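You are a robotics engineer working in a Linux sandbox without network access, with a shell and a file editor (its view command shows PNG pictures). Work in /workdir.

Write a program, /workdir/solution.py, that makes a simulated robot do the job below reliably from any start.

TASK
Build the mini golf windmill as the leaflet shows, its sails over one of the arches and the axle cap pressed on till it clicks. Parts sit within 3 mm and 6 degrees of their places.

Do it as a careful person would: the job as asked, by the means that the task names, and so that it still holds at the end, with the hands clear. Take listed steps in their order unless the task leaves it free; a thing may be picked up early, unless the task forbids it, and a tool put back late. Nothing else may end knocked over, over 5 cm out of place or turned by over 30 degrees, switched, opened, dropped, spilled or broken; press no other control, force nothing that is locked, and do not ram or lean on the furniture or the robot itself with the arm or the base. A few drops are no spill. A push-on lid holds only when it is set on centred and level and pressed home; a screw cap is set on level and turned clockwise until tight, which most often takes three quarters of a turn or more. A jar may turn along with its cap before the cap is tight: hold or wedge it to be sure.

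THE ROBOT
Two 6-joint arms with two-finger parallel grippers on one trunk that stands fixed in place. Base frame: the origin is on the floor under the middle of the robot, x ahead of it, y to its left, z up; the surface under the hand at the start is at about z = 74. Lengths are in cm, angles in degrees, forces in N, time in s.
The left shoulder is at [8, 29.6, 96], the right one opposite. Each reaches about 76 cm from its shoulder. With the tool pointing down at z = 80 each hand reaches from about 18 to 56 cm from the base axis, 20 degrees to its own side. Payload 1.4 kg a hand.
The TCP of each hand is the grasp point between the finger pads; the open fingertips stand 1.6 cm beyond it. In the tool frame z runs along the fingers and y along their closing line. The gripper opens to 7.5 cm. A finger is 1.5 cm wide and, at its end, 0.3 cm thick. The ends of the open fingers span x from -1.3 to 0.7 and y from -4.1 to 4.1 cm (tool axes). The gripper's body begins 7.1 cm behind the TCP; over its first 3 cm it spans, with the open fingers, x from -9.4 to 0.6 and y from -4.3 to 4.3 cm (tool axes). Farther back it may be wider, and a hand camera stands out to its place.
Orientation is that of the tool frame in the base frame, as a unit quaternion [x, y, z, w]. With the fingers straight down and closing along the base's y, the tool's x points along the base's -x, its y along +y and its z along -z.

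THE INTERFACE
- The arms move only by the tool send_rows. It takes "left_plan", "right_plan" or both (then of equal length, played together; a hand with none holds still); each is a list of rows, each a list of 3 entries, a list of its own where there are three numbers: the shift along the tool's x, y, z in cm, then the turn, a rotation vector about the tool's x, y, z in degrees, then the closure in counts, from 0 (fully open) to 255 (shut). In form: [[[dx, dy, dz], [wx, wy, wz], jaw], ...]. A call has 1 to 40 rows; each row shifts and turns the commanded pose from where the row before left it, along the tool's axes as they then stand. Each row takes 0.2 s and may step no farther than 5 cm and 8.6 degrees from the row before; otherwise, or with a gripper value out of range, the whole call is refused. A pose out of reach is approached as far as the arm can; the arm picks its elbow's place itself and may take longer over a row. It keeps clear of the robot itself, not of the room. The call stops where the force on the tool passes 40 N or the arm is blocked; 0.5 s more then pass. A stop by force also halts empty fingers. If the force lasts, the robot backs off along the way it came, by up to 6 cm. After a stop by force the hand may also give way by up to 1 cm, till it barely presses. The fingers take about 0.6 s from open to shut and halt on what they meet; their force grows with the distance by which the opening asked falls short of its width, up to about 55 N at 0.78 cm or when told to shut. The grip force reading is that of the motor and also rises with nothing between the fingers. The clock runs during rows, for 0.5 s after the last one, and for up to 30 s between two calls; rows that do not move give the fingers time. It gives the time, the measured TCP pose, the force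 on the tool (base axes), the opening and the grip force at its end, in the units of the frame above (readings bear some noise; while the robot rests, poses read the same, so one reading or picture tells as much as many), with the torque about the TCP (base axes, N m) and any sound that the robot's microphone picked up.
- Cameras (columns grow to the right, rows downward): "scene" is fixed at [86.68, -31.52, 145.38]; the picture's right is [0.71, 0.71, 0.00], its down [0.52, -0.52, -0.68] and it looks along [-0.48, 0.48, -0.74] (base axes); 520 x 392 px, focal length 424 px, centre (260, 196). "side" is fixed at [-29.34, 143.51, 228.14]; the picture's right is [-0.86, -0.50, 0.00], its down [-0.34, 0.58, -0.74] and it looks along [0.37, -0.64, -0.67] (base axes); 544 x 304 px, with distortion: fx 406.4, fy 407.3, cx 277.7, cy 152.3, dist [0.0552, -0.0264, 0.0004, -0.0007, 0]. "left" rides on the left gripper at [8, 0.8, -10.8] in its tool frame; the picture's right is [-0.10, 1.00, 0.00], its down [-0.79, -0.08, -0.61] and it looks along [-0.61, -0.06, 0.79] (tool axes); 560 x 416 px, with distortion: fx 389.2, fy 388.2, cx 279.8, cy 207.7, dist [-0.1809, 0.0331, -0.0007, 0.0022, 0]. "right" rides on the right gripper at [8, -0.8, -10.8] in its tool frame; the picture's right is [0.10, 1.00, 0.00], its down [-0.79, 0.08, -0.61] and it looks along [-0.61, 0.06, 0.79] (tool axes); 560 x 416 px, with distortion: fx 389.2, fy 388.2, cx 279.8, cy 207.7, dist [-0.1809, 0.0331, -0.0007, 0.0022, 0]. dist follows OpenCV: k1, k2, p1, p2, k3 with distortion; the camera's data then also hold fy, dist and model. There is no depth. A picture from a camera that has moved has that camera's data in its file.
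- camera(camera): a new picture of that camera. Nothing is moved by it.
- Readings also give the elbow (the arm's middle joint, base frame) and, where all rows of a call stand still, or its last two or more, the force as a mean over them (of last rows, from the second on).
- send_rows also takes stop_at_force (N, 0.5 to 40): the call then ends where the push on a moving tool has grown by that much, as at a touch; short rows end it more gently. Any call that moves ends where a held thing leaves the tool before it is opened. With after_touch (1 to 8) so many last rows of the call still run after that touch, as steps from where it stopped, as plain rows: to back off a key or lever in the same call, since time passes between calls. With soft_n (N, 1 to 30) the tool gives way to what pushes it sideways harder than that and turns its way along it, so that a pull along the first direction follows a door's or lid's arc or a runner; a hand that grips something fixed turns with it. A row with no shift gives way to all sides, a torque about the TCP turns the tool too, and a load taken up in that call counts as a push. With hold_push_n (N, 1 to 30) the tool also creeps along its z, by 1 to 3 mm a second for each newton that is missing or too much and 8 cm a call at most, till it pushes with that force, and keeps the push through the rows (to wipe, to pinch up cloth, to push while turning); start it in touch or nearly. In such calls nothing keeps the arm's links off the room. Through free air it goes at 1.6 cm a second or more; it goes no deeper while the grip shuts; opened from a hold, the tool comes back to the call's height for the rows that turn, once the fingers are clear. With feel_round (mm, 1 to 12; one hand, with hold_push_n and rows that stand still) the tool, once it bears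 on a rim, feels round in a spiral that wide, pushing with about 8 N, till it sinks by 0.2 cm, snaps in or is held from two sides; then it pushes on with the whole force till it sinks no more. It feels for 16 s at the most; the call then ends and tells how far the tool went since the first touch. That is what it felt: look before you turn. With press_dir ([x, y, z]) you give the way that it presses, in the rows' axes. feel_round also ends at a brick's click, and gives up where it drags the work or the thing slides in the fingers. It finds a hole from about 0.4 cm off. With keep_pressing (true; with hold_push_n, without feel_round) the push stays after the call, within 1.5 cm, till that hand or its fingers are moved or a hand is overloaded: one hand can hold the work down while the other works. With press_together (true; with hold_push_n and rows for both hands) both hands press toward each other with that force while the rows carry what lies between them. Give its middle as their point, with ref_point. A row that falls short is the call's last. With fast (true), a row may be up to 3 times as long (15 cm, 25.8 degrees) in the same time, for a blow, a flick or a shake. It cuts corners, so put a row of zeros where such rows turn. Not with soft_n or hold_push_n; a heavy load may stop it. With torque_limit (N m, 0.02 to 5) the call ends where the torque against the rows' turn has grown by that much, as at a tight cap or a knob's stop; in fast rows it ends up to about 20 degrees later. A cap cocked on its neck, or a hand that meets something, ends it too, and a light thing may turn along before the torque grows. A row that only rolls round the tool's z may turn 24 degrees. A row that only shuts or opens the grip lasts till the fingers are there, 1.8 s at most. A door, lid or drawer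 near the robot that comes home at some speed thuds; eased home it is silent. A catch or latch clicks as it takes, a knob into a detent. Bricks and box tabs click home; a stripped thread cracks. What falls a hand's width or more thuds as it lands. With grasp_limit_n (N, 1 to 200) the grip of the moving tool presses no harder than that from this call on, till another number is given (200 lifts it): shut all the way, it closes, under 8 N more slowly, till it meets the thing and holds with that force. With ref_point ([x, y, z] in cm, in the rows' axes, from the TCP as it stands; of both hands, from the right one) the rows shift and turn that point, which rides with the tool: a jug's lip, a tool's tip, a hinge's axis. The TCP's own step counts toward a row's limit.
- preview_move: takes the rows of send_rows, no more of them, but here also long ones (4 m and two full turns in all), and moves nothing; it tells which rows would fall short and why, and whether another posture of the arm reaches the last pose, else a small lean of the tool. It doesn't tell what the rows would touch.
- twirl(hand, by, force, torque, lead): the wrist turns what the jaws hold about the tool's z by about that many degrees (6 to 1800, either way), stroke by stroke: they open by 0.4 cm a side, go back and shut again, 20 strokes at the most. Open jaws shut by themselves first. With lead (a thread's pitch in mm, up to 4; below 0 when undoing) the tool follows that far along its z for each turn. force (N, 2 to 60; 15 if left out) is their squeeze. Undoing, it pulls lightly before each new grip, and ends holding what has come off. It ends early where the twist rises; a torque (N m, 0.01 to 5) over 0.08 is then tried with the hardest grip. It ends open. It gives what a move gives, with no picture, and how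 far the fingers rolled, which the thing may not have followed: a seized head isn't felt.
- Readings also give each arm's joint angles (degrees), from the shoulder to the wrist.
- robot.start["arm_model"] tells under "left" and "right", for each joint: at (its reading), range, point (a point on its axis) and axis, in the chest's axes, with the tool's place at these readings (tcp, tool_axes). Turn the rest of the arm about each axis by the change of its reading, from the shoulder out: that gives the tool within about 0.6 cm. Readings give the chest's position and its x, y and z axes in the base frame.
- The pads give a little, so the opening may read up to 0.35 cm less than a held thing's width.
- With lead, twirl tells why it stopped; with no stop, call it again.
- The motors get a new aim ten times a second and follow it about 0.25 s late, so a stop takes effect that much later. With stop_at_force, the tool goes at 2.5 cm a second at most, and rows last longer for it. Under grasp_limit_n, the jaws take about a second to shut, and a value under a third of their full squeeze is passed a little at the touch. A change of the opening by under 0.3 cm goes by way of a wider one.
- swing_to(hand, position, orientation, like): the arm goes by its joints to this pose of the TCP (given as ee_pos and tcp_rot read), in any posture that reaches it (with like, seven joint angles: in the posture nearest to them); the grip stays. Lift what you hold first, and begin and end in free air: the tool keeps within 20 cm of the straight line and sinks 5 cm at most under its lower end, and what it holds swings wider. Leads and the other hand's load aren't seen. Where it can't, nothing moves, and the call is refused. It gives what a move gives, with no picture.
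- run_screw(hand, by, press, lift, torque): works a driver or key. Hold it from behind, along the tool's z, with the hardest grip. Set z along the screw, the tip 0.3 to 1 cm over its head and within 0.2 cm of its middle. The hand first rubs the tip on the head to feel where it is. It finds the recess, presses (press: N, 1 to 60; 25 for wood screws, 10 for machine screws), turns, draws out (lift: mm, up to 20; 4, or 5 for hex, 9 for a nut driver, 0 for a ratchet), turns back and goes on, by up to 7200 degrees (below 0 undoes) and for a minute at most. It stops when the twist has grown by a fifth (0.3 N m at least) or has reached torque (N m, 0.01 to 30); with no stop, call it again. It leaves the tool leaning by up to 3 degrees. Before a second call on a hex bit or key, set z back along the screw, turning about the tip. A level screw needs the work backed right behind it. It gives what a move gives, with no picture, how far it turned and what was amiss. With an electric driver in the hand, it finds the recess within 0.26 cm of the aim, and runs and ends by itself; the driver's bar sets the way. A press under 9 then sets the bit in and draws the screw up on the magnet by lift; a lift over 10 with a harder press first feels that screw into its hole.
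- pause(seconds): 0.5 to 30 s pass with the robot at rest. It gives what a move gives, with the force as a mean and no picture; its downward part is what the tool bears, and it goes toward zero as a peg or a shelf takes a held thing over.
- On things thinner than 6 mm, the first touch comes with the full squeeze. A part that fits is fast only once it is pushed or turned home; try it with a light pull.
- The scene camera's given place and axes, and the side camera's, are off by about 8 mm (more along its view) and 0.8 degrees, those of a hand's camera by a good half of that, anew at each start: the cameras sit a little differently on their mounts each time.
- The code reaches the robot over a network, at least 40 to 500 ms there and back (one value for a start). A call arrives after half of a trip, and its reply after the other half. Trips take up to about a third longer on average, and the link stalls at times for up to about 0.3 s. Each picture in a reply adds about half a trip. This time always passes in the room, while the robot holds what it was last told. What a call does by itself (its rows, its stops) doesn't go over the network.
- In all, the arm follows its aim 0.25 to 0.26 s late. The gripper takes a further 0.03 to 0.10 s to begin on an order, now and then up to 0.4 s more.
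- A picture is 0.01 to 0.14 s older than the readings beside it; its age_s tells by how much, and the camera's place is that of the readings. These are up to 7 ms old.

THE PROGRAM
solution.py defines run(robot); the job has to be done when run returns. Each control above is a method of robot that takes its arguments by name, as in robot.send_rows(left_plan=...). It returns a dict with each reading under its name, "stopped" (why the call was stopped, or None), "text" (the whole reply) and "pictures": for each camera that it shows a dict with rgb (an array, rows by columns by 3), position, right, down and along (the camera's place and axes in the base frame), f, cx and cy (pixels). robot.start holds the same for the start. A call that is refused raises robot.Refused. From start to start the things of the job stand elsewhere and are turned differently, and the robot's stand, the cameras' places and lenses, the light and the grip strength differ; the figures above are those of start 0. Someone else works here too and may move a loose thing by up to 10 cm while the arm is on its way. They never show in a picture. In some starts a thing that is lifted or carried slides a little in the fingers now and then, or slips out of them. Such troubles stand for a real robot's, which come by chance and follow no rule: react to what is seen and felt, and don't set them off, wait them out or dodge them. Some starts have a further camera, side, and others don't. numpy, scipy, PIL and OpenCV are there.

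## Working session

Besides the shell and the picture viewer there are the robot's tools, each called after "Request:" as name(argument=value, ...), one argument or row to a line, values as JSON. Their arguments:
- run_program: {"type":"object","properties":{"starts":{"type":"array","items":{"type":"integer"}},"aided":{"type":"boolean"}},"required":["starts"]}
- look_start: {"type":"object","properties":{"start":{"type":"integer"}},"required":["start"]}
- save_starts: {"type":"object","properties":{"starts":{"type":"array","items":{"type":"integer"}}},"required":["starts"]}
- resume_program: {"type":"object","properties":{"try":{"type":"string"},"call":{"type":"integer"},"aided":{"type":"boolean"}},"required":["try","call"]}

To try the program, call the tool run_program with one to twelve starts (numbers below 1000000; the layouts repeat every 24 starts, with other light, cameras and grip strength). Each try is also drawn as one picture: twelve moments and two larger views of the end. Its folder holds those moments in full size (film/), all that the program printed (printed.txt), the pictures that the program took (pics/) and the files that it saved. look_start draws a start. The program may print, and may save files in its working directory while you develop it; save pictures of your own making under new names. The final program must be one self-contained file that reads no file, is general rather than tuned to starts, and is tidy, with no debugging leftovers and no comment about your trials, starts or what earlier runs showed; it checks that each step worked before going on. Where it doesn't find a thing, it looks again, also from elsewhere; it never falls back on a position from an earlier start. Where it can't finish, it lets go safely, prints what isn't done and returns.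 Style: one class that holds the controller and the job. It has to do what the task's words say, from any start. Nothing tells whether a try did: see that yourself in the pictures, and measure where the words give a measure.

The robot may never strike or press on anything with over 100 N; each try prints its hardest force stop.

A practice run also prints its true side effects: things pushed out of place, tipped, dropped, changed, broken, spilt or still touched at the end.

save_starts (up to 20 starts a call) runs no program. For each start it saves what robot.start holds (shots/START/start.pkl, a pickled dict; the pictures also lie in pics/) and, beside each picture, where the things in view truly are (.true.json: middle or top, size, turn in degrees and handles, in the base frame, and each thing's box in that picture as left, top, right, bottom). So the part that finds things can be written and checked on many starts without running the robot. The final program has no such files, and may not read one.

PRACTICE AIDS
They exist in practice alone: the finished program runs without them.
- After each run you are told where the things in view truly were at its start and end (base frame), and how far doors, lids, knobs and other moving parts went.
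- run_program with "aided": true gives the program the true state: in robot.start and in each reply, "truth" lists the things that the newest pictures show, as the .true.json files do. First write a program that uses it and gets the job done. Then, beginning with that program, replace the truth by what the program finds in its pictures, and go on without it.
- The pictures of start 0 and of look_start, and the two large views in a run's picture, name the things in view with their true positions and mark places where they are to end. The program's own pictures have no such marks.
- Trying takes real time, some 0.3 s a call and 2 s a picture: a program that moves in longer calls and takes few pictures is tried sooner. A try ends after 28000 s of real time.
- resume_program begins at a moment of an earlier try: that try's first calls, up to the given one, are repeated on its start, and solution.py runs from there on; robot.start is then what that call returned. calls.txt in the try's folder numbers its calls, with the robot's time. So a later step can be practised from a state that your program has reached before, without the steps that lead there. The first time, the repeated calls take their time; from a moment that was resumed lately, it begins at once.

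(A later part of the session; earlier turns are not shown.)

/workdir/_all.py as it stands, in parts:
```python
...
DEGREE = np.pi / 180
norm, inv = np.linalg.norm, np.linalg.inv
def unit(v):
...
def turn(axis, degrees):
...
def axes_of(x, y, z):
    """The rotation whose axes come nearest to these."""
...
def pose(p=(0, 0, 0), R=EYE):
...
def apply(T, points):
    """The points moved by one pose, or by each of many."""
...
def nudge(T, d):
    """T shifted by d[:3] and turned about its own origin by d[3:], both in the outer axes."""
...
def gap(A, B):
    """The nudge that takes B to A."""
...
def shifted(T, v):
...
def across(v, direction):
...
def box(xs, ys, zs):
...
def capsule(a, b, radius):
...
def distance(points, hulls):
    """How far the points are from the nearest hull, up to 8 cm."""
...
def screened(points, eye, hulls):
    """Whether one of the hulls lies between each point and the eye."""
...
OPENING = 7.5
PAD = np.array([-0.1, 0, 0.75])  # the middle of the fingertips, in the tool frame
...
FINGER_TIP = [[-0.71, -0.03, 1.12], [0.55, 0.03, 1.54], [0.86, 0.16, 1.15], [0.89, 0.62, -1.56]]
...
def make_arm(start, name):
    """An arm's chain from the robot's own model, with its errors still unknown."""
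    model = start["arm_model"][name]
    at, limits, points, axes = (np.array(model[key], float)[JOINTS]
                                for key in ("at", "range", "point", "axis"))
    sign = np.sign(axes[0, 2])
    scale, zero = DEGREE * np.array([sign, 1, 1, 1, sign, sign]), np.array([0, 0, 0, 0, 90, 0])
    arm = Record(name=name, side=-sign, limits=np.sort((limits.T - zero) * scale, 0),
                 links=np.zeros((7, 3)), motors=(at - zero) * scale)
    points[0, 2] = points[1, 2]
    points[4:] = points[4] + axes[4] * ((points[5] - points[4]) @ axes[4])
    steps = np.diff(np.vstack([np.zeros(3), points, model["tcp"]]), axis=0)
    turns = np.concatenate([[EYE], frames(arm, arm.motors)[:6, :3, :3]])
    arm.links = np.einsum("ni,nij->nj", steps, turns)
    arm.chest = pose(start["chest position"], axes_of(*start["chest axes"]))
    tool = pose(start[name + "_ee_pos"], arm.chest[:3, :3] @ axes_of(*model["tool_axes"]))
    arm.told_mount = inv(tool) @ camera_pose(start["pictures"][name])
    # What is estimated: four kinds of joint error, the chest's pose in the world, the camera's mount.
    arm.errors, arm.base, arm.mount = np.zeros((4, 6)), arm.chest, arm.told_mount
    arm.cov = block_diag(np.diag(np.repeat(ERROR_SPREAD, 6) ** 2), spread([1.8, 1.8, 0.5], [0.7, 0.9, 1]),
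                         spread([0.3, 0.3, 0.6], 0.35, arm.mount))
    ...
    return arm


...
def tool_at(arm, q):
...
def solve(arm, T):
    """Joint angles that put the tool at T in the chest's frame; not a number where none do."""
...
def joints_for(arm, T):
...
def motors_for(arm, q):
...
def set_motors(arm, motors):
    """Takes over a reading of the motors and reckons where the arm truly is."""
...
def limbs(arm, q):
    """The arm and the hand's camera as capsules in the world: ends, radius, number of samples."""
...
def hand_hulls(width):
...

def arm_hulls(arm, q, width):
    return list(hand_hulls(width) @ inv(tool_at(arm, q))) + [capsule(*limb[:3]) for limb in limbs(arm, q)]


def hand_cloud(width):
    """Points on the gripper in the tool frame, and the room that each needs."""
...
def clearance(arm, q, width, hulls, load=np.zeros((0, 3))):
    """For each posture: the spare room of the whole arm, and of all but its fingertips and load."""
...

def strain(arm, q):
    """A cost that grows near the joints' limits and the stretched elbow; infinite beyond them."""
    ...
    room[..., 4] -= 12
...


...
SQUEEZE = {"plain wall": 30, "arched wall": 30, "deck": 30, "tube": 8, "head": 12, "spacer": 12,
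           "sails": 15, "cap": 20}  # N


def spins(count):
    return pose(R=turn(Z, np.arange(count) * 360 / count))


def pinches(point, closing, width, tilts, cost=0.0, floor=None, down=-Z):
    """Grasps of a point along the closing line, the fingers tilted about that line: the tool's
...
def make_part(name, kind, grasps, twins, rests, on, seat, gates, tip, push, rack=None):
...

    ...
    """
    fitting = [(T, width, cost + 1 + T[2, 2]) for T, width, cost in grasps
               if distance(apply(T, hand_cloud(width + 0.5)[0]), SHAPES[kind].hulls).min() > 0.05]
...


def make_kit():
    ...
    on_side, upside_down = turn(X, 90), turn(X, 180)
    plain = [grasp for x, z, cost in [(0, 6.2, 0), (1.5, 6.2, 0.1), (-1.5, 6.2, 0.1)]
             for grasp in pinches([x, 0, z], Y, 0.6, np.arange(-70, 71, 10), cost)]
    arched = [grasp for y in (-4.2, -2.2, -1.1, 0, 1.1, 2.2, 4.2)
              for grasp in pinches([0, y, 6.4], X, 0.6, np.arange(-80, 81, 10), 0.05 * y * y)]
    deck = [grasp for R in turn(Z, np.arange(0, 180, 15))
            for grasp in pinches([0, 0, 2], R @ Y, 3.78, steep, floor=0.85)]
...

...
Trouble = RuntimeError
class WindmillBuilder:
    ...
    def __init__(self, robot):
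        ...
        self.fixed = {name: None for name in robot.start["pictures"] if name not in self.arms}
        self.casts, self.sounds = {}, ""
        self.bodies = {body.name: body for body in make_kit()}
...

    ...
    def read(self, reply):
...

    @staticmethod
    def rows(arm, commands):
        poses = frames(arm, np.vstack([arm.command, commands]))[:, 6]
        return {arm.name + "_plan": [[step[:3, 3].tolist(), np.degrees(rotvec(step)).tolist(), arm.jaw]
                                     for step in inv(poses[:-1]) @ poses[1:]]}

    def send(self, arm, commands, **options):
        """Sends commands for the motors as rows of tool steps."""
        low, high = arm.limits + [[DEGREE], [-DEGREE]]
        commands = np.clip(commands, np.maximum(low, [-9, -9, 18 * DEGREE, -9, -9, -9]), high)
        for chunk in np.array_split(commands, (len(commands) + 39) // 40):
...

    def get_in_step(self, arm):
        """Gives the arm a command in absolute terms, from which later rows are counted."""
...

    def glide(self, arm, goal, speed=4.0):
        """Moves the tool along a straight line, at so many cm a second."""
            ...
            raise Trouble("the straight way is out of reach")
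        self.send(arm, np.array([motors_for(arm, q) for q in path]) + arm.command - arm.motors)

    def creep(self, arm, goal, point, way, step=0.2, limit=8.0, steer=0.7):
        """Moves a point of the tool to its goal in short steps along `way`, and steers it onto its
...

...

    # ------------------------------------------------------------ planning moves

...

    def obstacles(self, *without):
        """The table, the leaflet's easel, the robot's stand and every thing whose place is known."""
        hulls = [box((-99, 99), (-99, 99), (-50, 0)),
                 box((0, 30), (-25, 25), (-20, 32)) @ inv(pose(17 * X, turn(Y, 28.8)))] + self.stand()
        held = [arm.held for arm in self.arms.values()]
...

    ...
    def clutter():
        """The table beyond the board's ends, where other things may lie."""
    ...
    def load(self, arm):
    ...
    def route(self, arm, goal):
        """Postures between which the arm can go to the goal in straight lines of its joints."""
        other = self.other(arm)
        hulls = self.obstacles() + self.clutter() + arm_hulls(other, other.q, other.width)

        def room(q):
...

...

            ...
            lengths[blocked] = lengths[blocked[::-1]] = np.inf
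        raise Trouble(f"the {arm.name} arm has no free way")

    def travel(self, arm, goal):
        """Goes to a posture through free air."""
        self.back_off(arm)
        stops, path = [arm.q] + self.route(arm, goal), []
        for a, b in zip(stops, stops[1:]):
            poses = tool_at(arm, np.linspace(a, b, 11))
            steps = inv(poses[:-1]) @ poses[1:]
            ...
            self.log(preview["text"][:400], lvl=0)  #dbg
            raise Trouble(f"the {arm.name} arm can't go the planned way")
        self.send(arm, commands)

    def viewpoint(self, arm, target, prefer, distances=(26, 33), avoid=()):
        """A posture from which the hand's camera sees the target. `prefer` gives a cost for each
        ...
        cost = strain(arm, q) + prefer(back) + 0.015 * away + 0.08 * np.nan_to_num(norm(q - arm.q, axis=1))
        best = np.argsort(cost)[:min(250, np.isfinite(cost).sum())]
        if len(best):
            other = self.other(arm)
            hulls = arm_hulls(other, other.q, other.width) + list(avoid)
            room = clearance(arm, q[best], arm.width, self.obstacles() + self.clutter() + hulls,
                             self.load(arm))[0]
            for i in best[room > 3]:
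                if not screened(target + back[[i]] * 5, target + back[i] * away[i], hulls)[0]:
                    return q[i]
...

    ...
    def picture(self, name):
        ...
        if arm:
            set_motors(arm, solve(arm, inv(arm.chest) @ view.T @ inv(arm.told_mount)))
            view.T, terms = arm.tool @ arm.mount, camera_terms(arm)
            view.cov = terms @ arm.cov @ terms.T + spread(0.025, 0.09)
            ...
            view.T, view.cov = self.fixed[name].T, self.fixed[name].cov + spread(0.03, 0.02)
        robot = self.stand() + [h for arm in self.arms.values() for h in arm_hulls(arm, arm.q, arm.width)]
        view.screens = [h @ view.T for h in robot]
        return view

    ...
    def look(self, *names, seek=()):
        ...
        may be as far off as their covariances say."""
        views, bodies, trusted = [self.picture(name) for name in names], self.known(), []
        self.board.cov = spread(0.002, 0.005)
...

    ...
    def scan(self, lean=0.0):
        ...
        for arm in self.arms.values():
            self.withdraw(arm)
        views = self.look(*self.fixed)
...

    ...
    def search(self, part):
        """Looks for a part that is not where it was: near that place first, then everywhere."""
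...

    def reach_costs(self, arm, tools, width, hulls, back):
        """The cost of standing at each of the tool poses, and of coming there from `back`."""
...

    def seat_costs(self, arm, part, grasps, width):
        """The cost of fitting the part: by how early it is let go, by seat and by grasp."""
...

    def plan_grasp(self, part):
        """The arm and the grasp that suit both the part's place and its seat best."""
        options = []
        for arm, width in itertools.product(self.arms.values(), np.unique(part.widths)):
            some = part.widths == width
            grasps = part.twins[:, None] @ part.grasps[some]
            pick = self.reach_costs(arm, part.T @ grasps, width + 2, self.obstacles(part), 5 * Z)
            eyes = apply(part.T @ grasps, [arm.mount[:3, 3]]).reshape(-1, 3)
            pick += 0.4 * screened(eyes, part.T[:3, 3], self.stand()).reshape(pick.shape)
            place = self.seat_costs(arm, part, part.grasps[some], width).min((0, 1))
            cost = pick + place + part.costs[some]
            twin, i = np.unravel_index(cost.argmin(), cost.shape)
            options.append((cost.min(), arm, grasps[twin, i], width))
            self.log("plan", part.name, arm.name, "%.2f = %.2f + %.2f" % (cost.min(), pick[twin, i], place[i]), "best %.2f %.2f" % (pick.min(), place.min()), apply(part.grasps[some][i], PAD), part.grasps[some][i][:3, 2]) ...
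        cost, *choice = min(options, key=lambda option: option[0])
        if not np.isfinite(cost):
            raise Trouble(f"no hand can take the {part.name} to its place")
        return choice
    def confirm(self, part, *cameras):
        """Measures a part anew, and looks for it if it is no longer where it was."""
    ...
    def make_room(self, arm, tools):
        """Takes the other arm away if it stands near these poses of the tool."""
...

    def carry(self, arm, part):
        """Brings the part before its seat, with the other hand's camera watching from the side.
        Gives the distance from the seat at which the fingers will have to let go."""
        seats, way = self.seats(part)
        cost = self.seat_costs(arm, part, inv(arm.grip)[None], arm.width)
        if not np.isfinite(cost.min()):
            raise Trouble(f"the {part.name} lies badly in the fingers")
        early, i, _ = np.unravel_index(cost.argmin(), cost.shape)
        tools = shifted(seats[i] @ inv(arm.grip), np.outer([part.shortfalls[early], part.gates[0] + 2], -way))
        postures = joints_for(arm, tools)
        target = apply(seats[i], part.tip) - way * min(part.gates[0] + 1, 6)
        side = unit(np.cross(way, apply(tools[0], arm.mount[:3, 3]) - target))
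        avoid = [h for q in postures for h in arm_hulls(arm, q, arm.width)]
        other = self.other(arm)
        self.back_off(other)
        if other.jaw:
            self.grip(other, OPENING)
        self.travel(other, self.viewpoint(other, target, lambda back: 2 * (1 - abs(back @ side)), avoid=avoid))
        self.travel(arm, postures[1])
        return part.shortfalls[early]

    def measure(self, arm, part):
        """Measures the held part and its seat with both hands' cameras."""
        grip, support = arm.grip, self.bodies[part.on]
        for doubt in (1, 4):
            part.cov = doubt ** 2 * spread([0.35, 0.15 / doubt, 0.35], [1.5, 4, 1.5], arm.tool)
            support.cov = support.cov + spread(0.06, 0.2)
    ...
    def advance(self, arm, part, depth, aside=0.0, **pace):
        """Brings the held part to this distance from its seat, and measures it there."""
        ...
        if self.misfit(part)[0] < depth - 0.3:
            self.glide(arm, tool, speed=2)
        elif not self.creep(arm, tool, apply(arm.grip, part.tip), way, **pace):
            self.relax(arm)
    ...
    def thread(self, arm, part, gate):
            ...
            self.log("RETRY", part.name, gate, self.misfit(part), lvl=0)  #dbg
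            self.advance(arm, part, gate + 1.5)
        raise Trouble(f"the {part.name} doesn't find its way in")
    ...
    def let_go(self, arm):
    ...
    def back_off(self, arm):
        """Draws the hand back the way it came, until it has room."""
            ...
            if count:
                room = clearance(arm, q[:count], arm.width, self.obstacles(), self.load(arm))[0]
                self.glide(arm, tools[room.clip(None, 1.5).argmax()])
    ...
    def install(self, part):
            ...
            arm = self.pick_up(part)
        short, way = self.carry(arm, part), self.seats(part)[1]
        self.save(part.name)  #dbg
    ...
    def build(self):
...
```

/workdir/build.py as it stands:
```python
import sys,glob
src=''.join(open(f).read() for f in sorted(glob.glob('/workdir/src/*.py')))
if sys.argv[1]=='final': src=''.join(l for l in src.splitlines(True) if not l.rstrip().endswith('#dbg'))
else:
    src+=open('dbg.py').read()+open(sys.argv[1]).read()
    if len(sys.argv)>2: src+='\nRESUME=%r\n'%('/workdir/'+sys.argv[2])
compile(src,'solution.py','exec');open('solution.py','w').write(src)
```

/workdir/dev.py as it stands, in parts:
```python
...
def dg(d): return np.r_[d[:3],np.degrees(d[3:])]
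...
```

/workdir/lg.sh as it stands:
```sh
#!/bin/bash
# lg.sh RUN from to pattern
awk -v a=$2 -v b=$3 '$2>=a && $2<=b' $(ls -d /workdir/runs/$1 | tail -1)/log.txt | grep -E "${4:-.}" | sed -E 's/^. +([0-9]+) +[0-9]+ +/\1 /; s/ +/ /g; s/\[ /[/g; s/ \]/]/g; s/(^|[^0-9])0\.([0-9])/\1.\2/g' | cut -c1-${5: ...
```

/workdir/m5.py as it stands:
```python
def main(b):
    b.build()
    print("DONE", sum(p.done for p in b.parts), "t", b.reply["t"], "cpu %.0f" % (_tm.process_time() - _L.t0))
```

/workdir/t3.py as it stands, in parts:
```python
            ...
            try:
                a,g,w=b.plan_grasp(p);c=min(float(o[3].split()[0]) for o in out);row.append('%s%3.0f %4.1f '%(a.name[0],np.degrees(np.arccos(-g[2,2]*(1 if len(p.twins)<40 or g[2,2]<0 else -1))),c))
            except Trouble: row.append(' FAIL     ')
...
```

```bash
cd /workdir
cat > ed.py <<'E'
import glob
def rep(a,b,n=1):
    hits=[f for f in glob.glob('/workdir/src/*.py') if a in open(f).read()]
    assert len(hits)==1 and (n==0 or open(hits[0]).read().count(a)==n),(a,hits)
    s=open(hits[0]).read();open(hits[0],'w').write(s.replace(a,b))
def fun(name,new):
    import re
    for f in glob.glob('/workdir/src/*.py'):
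        s=open(f).read();m=re.search(r'^( *)(@staticmethod\n *)?def %s\('%name,s,re.M)
        if m:
            ind=m.group(1);e=re.search(r'\n\n+(?=%s[^ \n])'%(' {0,%d}'%len(ind)),s[m.end():]);end=m.end()+e.start()+1 if e else len(s.rstrip('\n'))+1
            if not new: end=m.end()+e.end() if e else len(s)
            open(f,'w').write(s[:m.start()]+new.lstrip('\n')+s[end:]);return
    raise KeyError(name)
E
python3 - <<'E'
import sys;sys.path.insert(0,'/workdir')
from ed import *
rep("            set_motors(arm, solve(arm, inv(arm.chest) @ view.T @ inv(arm.told_mount)))\n","")
rep("        views, bodies, trusted = [self.picture","        self.read(self.robot.pause(seconds=0.5))\n        views, bodies, trusted = [self.picture")
rep('self.casts, self.sounds = {}, ""','self.casts, self.sounds, self.stand_margin = {}, "", 0.8')
fun('stand','''
    def stand(self, margin=0.0):
        """The robot's own platform and mast."""
        left, right = (apply(arm.base, arm.links[0]) for arm in self.arms.values())
        y = unit(across(left - right, Z))
        frame = inv(pose((left + right) / 2, axes_of(np.cross(y, Z), y, Z)))
        return [piece @ frame - [0, 0, 0, margin]
                for piece in (box((-30, 10), (-42, 42), (-18, -11.5)), box((-10, -2), (-4, 4), (-18, 60)))]
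''')
rep("turn(Y, 28.8)))] + self.stand()","turn(Y, 28.8))),\n                 *self.stand(self.stand_margin)]")
rep('''        raise Trouble(f"the {arm.name} arm has no free way")
''','''        if other.held or self.is_withdrawn(other) or np.array_equal(goal, arm.home):
            raise Trouble(f"the {arm.name} arm has no free way")
        self.withdraw(other)
        return self.route(arm, goal)
''')
fun('withdraw','''
    @staticmethod
    def is_withdrawn(arm):
        return norm(arm.q - arm.home) < 8 * DEGREE

    def withdraw(self, arm):
        """Takes the hand up and to its own side."""
        if not self.is_withdrawn(arm):
            self.travel(arm, arm.home)
''')
rep("motors=(at - zero) * scale)","motors=(at - zero) * scale,\n                 home=np.radians([-10 * sign, -5, 100, 62, 0, 0]))")
rep('''            raise Trouble(f"the {arm.name} arm can't go the planned way")
        self.send(arm, commands)
''','''            self.stand_margin += 0.3 * ("robot's body" in preview["text"])
            raise Trouble(f"the {arm.name} arm can't go the planned way")
        self.follow(arm, commands)
''')
rep("        self.send(arm, np.array([motors_for(arm, q) for q in path]) + arm.command - arm.motors)","        lag = np.clip(arm.command - arm.motors, -DEGREE, DEGREE)\n        self.follow(arm, np.array([motors_for(arm, q) for q in path]) + lag)")
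rep('''    def get_in_step(''','''    def follow(self, arm, commands):
        """Sends commands that nothing should resist, and checks that the arm has got there."""
        self.send(arm, commands)
        if (abs(arm.command - arm.motors) > np.radians([1.2, 2, 2, 3, 3, 3])).any():
            self.get_in_step(arm)
            raise Trouble(f"the {arm.name} arm fell short")

    def get_in_step(''')
rep("if not screened(target + back[[i]] * 5, target + back[i] * away[i], hulls)[0]:","if not screened(target + back[[i]] * 7, target + back[i] * away[i], hulls)[0]:")
rep('''            hulls = arm_hulls(other, other.q, other.width) + list(avoid)
            room = clearance(arm, q[best], arm.width, self.obstacles() + self.clutter() + hulls,
                             self.load(arm))[0]
''','''            hulls = self.obstacles() + arm_hulls(other, other.q, other.width) + list(avoid)
            room = clearance(arm, q[best], arm.width, hulls + self.clutter(), self.load(arm))[0]
''')
rep("min(250, np.isfinite","min(600, np.isfinite")
fun('reach_costs','''
    def reach_costs(self, arm, tools, widths, hulls, back):
        """The cost of standing at each of the tool poses, and of coming there from `back`."""
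        q, before = joints_for(arm, tools), joints_for(arm, shifted(tools, back))
        cost = strain(arm, q) + 0.5 * strain(arm, before)
        for width in np.unique(widths):
            some = np.isfinite(cost) & (widths == width)
            if some.any():
                room, bulk = np.minimum(clearance(arm, q[some], width, hulls),
                                        clearance(arm, before[some], width, hulls))
                heap = clearance(arm, q[some], width, self.clutter())[1]
                cost[some] += np.where(room < 0, np.inf, np.exp(-bulk.clip(0) / 0.6) + 0.3 * (1 - heap).clip(0))
        return cost
''')
fun('seat_costs','''
    def seat_costs(self, arm, part, grasps, widths):
        """The cost of fitting the part: by how early it is let go, by seat and by grasp."""
        seats, way = self.seats(part)
        return np.array([self.reach_costs(arm, shifted(seats, -way * short)[:, None] @ grasps, widths + 1.2,
                                          self.obstacles(part), -way * (part.gates[0] + 2 - short))
                         + 0.7 * np.sqrt(short) for short in part.shortfalls])

    def onward_costs(self, part):
        """For each arm, the cost of fitting the part once it is held in each grasp of each twin:
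        by that arm itself, or by handing it over."""
        direct = {name: self.seat_costs(arm, part, part.grasps, part.widths).min((0, 1)) + part.costs
                  for name, arm in self.arms.items()}
        costs, grasps = {}, part.twins[:, None] @ part.grasps
        for name, arm in self.arms.items():
            costs[name], taker = np.tile(direct[name], (len(grasps), 1)), direct[self.other(arm).name]
            good = np.argsort(taker)[:max(1, (taker < taker.min() + 1.5).sum())]
            for i in good[::len(good) // 8 + 1]:
                room = hands_apart(grasps, part.widths, part.grasps[i], part.widths[i])
                costs[name] = np.minimum(costs[name], HAND_OVER + taker[i] + part.costs + crowding(room))
        return costs

    def way_up(self, part):
        """The way in which a part is lifted: straight up, unless the robot's stand is near."""
        room = distance(part.T[:3, 3] * [1, 1, 0] + 7 * Z, self.stand())
        return unit(Z + X * np.clip(1 - room / 4.5, 0, 0.8))
''')
fun('plan_grasp','''
    def plan_grasp(self, part):
        """The arm and the grasp that suit both the part's place and its seat best."""
        options, grasps, onward = [], part.twins[:, None] @ part.grasps, self.onward_costs(part)
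        for arm in self.arms.values():
            pick = self.reach_costs(arm, part.T @ grasps, part.widths + 2, self.obstacles(part),
                                    4.5 * self.way_up(part))
            eyes = apply(part.T @ grasps, [arm.mount[:3, 3]]).reshape(-1, 3)
            cost = pick + onward[arm.name] + 0.4 * screened(eyes, part.T[:3, 3], self.stand()).reshape(pick.shape)
            twin, i = np.unravel_index(cost.argmin(), cost.shape)
            options.append((cost.min(), arm, grasps[twin, i], part.widths[i]))
            self.log("plan", part.name, arm.name, "%.2f = %.2f + %.2f" % (cost.min(), pick[twin, i], onward[arm.name][twin, i]), "best %.2f %.2f" % (pick.min(), onward[arm.name].min()), apply(part.grasps[i], PAD), part.grasps[i][:3, 2])  #dbg
        cost, *choice = min(options, key=lambda option: option[0])
        if not np.isfinite(cost):
            raise Trouble(f"no hand can take the {part.name} to its place")
        return choice
''')
fun('pick_up','''
    def close_on(self, arm, part, grasp, width):
        """Shuts the fingers on the part. Gives its pose in the tool's frame, or None if they missed."""
        grip = inv(arm.tool) @ part.T
        self.grip(arm, 0, grasp_limit_n=SQUEEZE[part.kind])
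        self.log("gripped", arm.width, self.reply[arm.name + "_finger_force"], dg(gap(grip, inv(grasp))))  #dbg
        if max(0.3, width - 0.45) < arm.width < width + 0.3:
            return nudge(inv(grasp), gap(grip, inv(grasp)) * [1, 0, 1, 0, 1, 0])
        self.grip(arm, width + 2)
        return None

    def pick_up(self, part):
        arm, grasp, width = self.plan_grasp(part)
        tool, lift = part.T @ grasp, self.way_up(part)
        up = unit(across(lift, tool[:3, 1]))
        above = 1.5 + (apply(part.T, part.shape.points) @ up).max() - (apply(tool, FINGER_TIP) @ up).min()
        self.make_room(arm, [tool, shifted(tool, 4.5 * lift)])
        self.open(arm, width + 2)
        self.travel(arm, joints_for(arm, shifted(tool, above * up)))
        for height, step in ((0.7, 0.5), (0, 0.25)):
            self.confirm(part, arm.name)
            if not self.creep(arm, shifted(part.T @ grasp, height * up), PAD, -up, step):
                self.search(part)
                raise Trouble(f"the fingers met something on their way to the {part.name}")
        arm.grip = self.close_on(arm, part, grasp, width)
        if arm.grip is None:
            self.search(part)
            raise Trouble(f"the fingers missed the {part.name}")
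        arm.held = part
        self.glide(arm, shifted(arm.tool, 4.5 * lift), speed=2.5)
        arm.way_out = None
        return arm

    def plan_meeting(self, giver, part):
        """A posture in which to offer the held part, and the grasp with which the other hand takes it."""
        taker, grasps = self.other(giver), (part.twins[:, None] @ part.grasps).reshape(-1, 4, 4)
        widths = np.tile(part.widths, len(part.twins))
        cost = self.onward_costs(part)[taker.name].ravel()
        cost += crowding(hands_apart(grasps, widths, inv(giver.grip), giver.width))
        some = np.argsort(cost + self.rng.random(len(cost)))[:150]
        turns = Rotation.random(3000, random_state=self.rng).as_matrix()
        offers = solve(giver, pose(self.rng.normal([38, 0, 2], [4, 7, 4], (3000, 3)), turns))
        offers = offers[strain(giver, offers) < 0.4]
        offers = offers[clearance(giver, offers, OPENING, self.obstacles(), self.load(giver))[0] > 4]
        tools = (tool_at(giver, offers) @ giver.grip)[:, None] @ grasps[some]
        q = joints_for(taker, np.array([tools, tools @ pose(-5 * Z)]))
        total = cost[some] + strain(taker, q).sum(0) + strain(giver, offers)[:, None]
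        for i, k in zip(*np.unravel_index(np.argsort(total, axis=None)[:300], total.shape)):
            hulls = self.obstacles() + arm_hulls(giver, offers[i], giver.width)
            if np.isfinite(total[i, k]) and clearance(taker, q[:, i, k], widths[some[k]] + 2, hulls)[1].min() > 1:
                self.log("MEET", part.name, total[i, k], offers[i] / DEGREE, q[0, i, k] / DEGREE, apply(grasps[some[k]], PAD), lvl=0)  #dbg
                return offers[i], grasps[some[k]], widths[some[k]]
        raise Trouble(f"the {part.name} lies badly in the fingers")

    def hand_over(self, giver, part):
        taker = self.other(giver)
        offer, grasp, width = self.plan_meeting(giver, part)
        self.withdraw(taker)
        self.travel(giver, offer)
        self.open(taker, width + 2)
        self.travel(taker, joints_for(taker, part.T @ grasp @ pose(-5 * Z)))
        for short, step in ((2.8, 0.5), (0.7, 0.4), (0, 0.25)):
            self.measure(giver, part)
            tool = part.T @ grasp @ pose(-short * Z)
            if not self.creep(taker, tool, PAD, tool[:3, 2], step):
                raise Trouble(f"the fingers met something on their way to the {part.name}")
        taker.grip = self.close_on(taker, part, grasp, width)
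        if taker.grip is None:
            raise Trouble(f"the fingers missed the {part.name}")
        giver.held, giver.way_out, taker.held = None, -giver.tool[:3, 2], part
        self.let_go(giver)
        return taker
''')
rep('''    # ------------------------------------------------------------ planning moves''','''    def open(self, arm, width=OPENING):
        """Sets the empty fingers to this width, where they have room for it."""
        self.back_off(arm)
        if abs(arm.width - min(width, OPENING)) > 0.15:
            self.grip(arm, width)

    # ------------------------------------------------------------ planning moves''')
rep('''        self.back_off(arm)
        if arm.jaw:
            self.grip(arm, OPENING)
''','''        self.open(arm)
''')
rep('''        self.back_off(arm)
        self.grip(arm, width)
''','''        self.open(arm, width)
''')
fun('carry','''
    def carry(self, arm, part):
        """Brings the part before its seat, with the other hand's camera watching from the side.
        Gives the arm that then holds it, and how far from the seat it will have to let go."""
        seats, way = self.seats(part)
        for hand_overs in range(4):
            cost = self.seat_costs(arm, part, inv(arm.grip)[None], arm.width)
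            if cost.min() < HAND_OVER + 1.5 + hand_overs:
                break
            arm = self.hand_over(arm, part)
        else:
            raise Trouble(f"the {part.name} lies badly in the fingers")
        early, i, _ = np.unravel_index(cost.argmin(), cost.shape)
        tools = shifted(seats[i] @ inv(arm.grip), np.outer([part.shortfalls[early], part.gates[0] + 2], -way))
        postures, other = joints_for(arm, tools), self.other(arm)
        self.make_room(arm, tools)
        self.travel(arm, postures[1])
        target = apply(seats[i], part.tip) - way * min(part.gates[0] + 1, 6)
        side = unit(np.cross(way, apply(tools[0], arm.mount[:3, 3]) - target))
        self.open(other)
        self.travel(other, self.viewpoint(other, target, lambda back: 3 * (1 - abs(back @ side)),
                                          avoid=arm_hulls(arm, postures[0], arm.width)))
        self.log("observer", other.name, unit((other.tool @ other.mount)[:3, 3] - target), "side", side)  #dbg
        return arm, part.shortfalls[early]
''')
rep("        short, way = self.carry(arm, part), self.seats(part)[1]","        (arm, short), way = self.carry(arm, part), self.seats(part)[1]")
rep("def strain(",'''def hands_apart(grasps, widths, other_grasp, other_width):
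    """The spare room between two hands on one part, for each of the first one's grasps."""
    hulls = hand_hulls(other_width + 1.2) @ inv(other_grasp)
    room = np.zeros(grasps.shape[:-2])
    for width in np.unique(widths):
        some, (hand, needs) = np.broadcast_to(widths == width, room.shape), hand_cloud(width + 1)
        room[some] = (distance(apply(grasps[some], hand), hulls) - 2 * needs).min(1)
    return room


def crowding(room):
    return np.where(room > 0, np.exp(-room.clip(0)), np.inf)


def strain(''')
rep("def spins(count)","def spins(count)")
rep('''"cap": 20}  # N
''','''"cap": 20}  # N
HAND_OVER = 2.5  # the cost of passing a part from hand to hand
''')
rep('''    arched = [grasp for y in (-4.2, -2.2, -1.1, 0, 1.1, 2.2, 4.2)
              for grasp in pinches([0, y, 6.4], X, 0.6, np.arange(-80, 81, 10), 0.05 * y * y)]
''','''    arched = [grasp for y, z, cost in [(0, 6.4, 0), (2.2, 6.8, 0.2), (4.9, 6.7, 0.7)]
              for grasp in pinches([0, y, z], X, 0.6, np.arange(-110, 111, 5), cost)]
    arched += pinches([0, 4.5, 3], X, 0.6, all_round, 0.3)
''')
rep('''[(0, 6.2, 0), (1.5, 6.2, 0.1), (-1.5, 6.2, 0.1)]
             for grasp in pinches([x, 0, z], Y, 0.6, np.arange(-70, 71, 10), cost)]''','''[(0, 6.2, 0), (1.8, 6.2, 0.1), (4, 6.4, 0.4), (3.6, 2.5, 0.3)]
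             for grasp in pinches([x, 0, z], Y, 0.6, all_round, cost)]''')
rep("cost + 1 + T[2, 2])","cost + 0.6 * min(1, 1 + T[2, 2]))")
# held part of the other arm is an obstacle as well
rep("def arm_hulls(arm, q, width):\n    return list(hand_hulls(width) @ inv(tool_at(arm, q))) + [capsule(*limb[:3]) for limb in limbs(arm, q)]",
'''def arm_hulls(arm, q, width, loaded=True):
    hand = list(hand_hulls(width)) + (list(arm.held.shape.hulls @ inv(arm.grip)) if loaded and arm.held else [])
    return list(hand @ inv(tool_at(arm, q))) + [capsule(*limb[:3]) for limb in limbs(arm, q)]''')
rep("for h in arm_hulls(arm, arm.q, arm.width)]\n        view.screens","\n                                for h in arm_hulls(arm, arm.q, arm.width, loaded=False)]\n        view.screens")
rep("                room = clearance(arm, q[:count], arm.width, self.obstacles(), self.load(arm))[0]","                other = self.other(arm)\n                hulls = self.obstacles() + arm_hulls(other, other.q, other.width)\n                room = clearance(arm, q[:count], arm.width, hulls, self.load(arm))[0]")
rep("[1.5, 4, 1.5], arm.tool)","[1, 2, 1], arm.tool)")
rep("            self.advance(arm, part, gate + 1.5)","            self.advance(arm, part, gate + 1.3)")
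rep("            self.glide(arm, tool, speed=2)\n","            self.creep(arm, tool, apply(arm.grip, part.tip), -way, step=0.3)\n            arm.way_out = -way\n")
E
sed -i 's/ +$//; s/[ ]*$//' src/*.py; python3 t3.py
```

```text
 0 [49.  9.] 8s l 40  0.2  l 30  0.1  l 60  5.4  l 35  0.9  r 40  0.8  l 40  0.3  l 40  0.3  l 10  0.3  r 10  0.1  r 10  0.1 
 1 [ 39. -11.] 8s r 40  0.2  l 30  0.2  r 20  0.4  r 20  0.2  r 20  0.1  r 20  0.1  r 20  0.3  l 30  0.5  r 30  0.3  l 30  0.3 
 2 [ 39. -11.] 8s r 40  0.2  l 30  0.2  r 20  0.4  r 20  0.2  r 20  0.1  r 30  0.3  r 20  0.3  l 20  0.5  r 30  0.3  l 10  0.4 
 3 [44.  4.] 8s l 30  0.2  l 30  0.1  l 45  1.0  l 20  0.5  r 40  0.2  l 30  0.2  l 40  0.2  r 10  0.3  r 20  0.1  l 10  0.4 
 4 [49.  4.] 6s l 40  0.3  l 30  0.2  r 70  3.4  l 40  0.8  r 40  0.3  l 40  0.2  l 50  0.3  r 10  0.2  r 10  0.1  l  0  0.3 
 5 [39.  4.] 6s l 30  0.1  l 20  0.1  l 35  0.6  l 20  0.4  r 30  0.2  r 40  0.4  l 20  0.8  l 10  0.6  r 20  0.2  r 20  0.3 
 6 [39.  4.] 7s l 30  0.1  l 20  0.1  l 35  0.6  l 20  0.4  r 30  0.2  l 30  0.1  l 20  0.8  r 20  0.4  r 20  0.2  r 20  0.3 
 7 [49. -6.] 8s l 40  1.4  l 40  0.4  r 65  2.9  r 40  0.7  r 40  0.2  r 40  0.2  r 50  0.3  r 10  0.4  r 10  0.1  r 10  0.1 
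 8 [44. -6.] 8s l 40  0.7  l 30  0.2  r 45  0.8  r 40  0.5  r 30  0.1  r 30  0.1  r 40  0.2  l 10  0.3  r 20  0.2  l 10  0.1 
 9 [44. -1.] 8s l 40  0.3  l 30  0.1  r 50  1.3  l 40  0.6  r 30  0.2  r 40  0.2  r 40  0.3  r 10  0.4  r 20  0.2  l 30  0.4 
10 [44. -1.] 7s l 40  0.3  l 30  0.1  r 50  1.1  l 40  0.6  r 30  0.2  r 40  0.2  r 40  0.3  r 20  0.3  r 20  0.2  l 10  0.2 
11 [ 39. -11.] 9s r 40  0.2  l 30  0.2  r 20  0.4  r 20  0.2  r 20  0.1  l 90  2.6  r 20  0.3  l 10  1.3  r 30  0.3  l 20  0.3 
12 [34.  9.] 8s l 20  0.1  l 10  0.0  l 15  0.4  l 15  0.7  r 30  0.2  r 40  0.2  l 10  0.6   FAIL      r 20  0.2  r 20  0.6 
13 [49. -6.] 8s l 40  1.1  l 40  0.4  r 65  2.9  r 45  0.7  r 40  0.2  r 40  0.2  r 50  0.3  l 10  0.3  r 10  0.1  l 10  0.5 
14 [39. -6.] 8s l 40  0.3  l 30  0.1  r 35  0.6  r 20  0.3  r 20  0.1  r 30  0.1  r 20  0.6  l 10  0.5  r 30  0.2  l 10  0.4 
15 [ 44. -11.] 8s r 40  0.3  l 40  0.3  r 45  0.8  r 20  0.3  r 20  0.1  r 30  0.1  r 30  0.2  r 20  0.4  r 20  0.2  l 40  0.4 
16 [49.  9.] 8s l 40  0.2  l 30  0.1  l 60  5.4  l 40  0.8  r 40  0.8  l 40  0.2  l 40  0.3  r 20  0.3  r 10  0.1  r 10  0.1 
17 [39.  4.] 8s l 30  0.1  l 20  0.1  l 35  0.6  l 20  0.4  r 30  0.2  l 30  0.1  l 20  0.8  l 10  0.7  r 20  0.2  r 10  0.5 
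18 [39.  9.] 8s l 20  0.1  l 20  0.1  l 20  0.5  l 15  0.4  r 30  0.2  l 30  0.1  l 20  0.4  r 10  0.5  r 20  0.2  r 20  0.2 
19 [44. -6.] 8s l 40  0.5  l 30  0.2  r 45  0.8  r 40  0.5  r 30  0.1  r 30  0.1  r 40  0.2  l 10  0.9  r 20  0.2  r 10  0.2 
20 [49.  9.] 5s l 40  0.2  l 30  0.1  l 60  5.4  l 40  0.8  r 50  0.7  l 40  0.2  l 40  0.3  l 20  0.3  r 10  0.1  r 10  0.1 
21 [39. -6.] 6s l 40  0.3  l 30  0.1  r 40  0.5  r 20  0.3  r 20  0.1  l 40  0.2  r 20  0.6  r 20  0.4  r 20  0.3  r 20  0.3 
22 [44. -6.] 8s l 40  0.5  l 30  0.2  r 45  0.9  r 25  0.5  r 30  0.1  r 30  0.1  r 40  0.2  l 10  0.6  r 20  0.2  r 20  0.2 
23 [44.  9.] 8s l 30  0.1  l 20  0.1  l 40  1.0  l 20  0.4  r 40  0.3  r 50  0.3  l 30  0.2  r 10  0.3  r 20  0.1  r 40  0.5 
[288, 288, 342, 342, 284, 44, 72, 14, 10, 10]
```

```bash
cd /workdir && ls && wc -l src/*
```

```text
_all.py
build.py
cal.pkl
dbg.py
dev.py
ed.py
fing.pkl
kin.py
lg.sh
lib0.py
m1.py
m2.py
m3.py
m4.py
m5.py
m6.py
mont.py
old
pics
runs
shots
show.py
solution.py
src
src_old
start0
t1.py
t10.py
t11.py
t12.py
t2.py
t3.py
t4.py
t5.py
t6.py
t7.py
t8.py
t9.py
v
  127 src/a_geom.py
   30 src/b_colour.py
  111 src/c_solid.py
   72 src/d_kit.py
  225 src/e_arm.py
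  229 src/f_see.py
  103 src/g_parts.py
  409 src/h_class.py
  398 src/i_job.py
 1704 total
```

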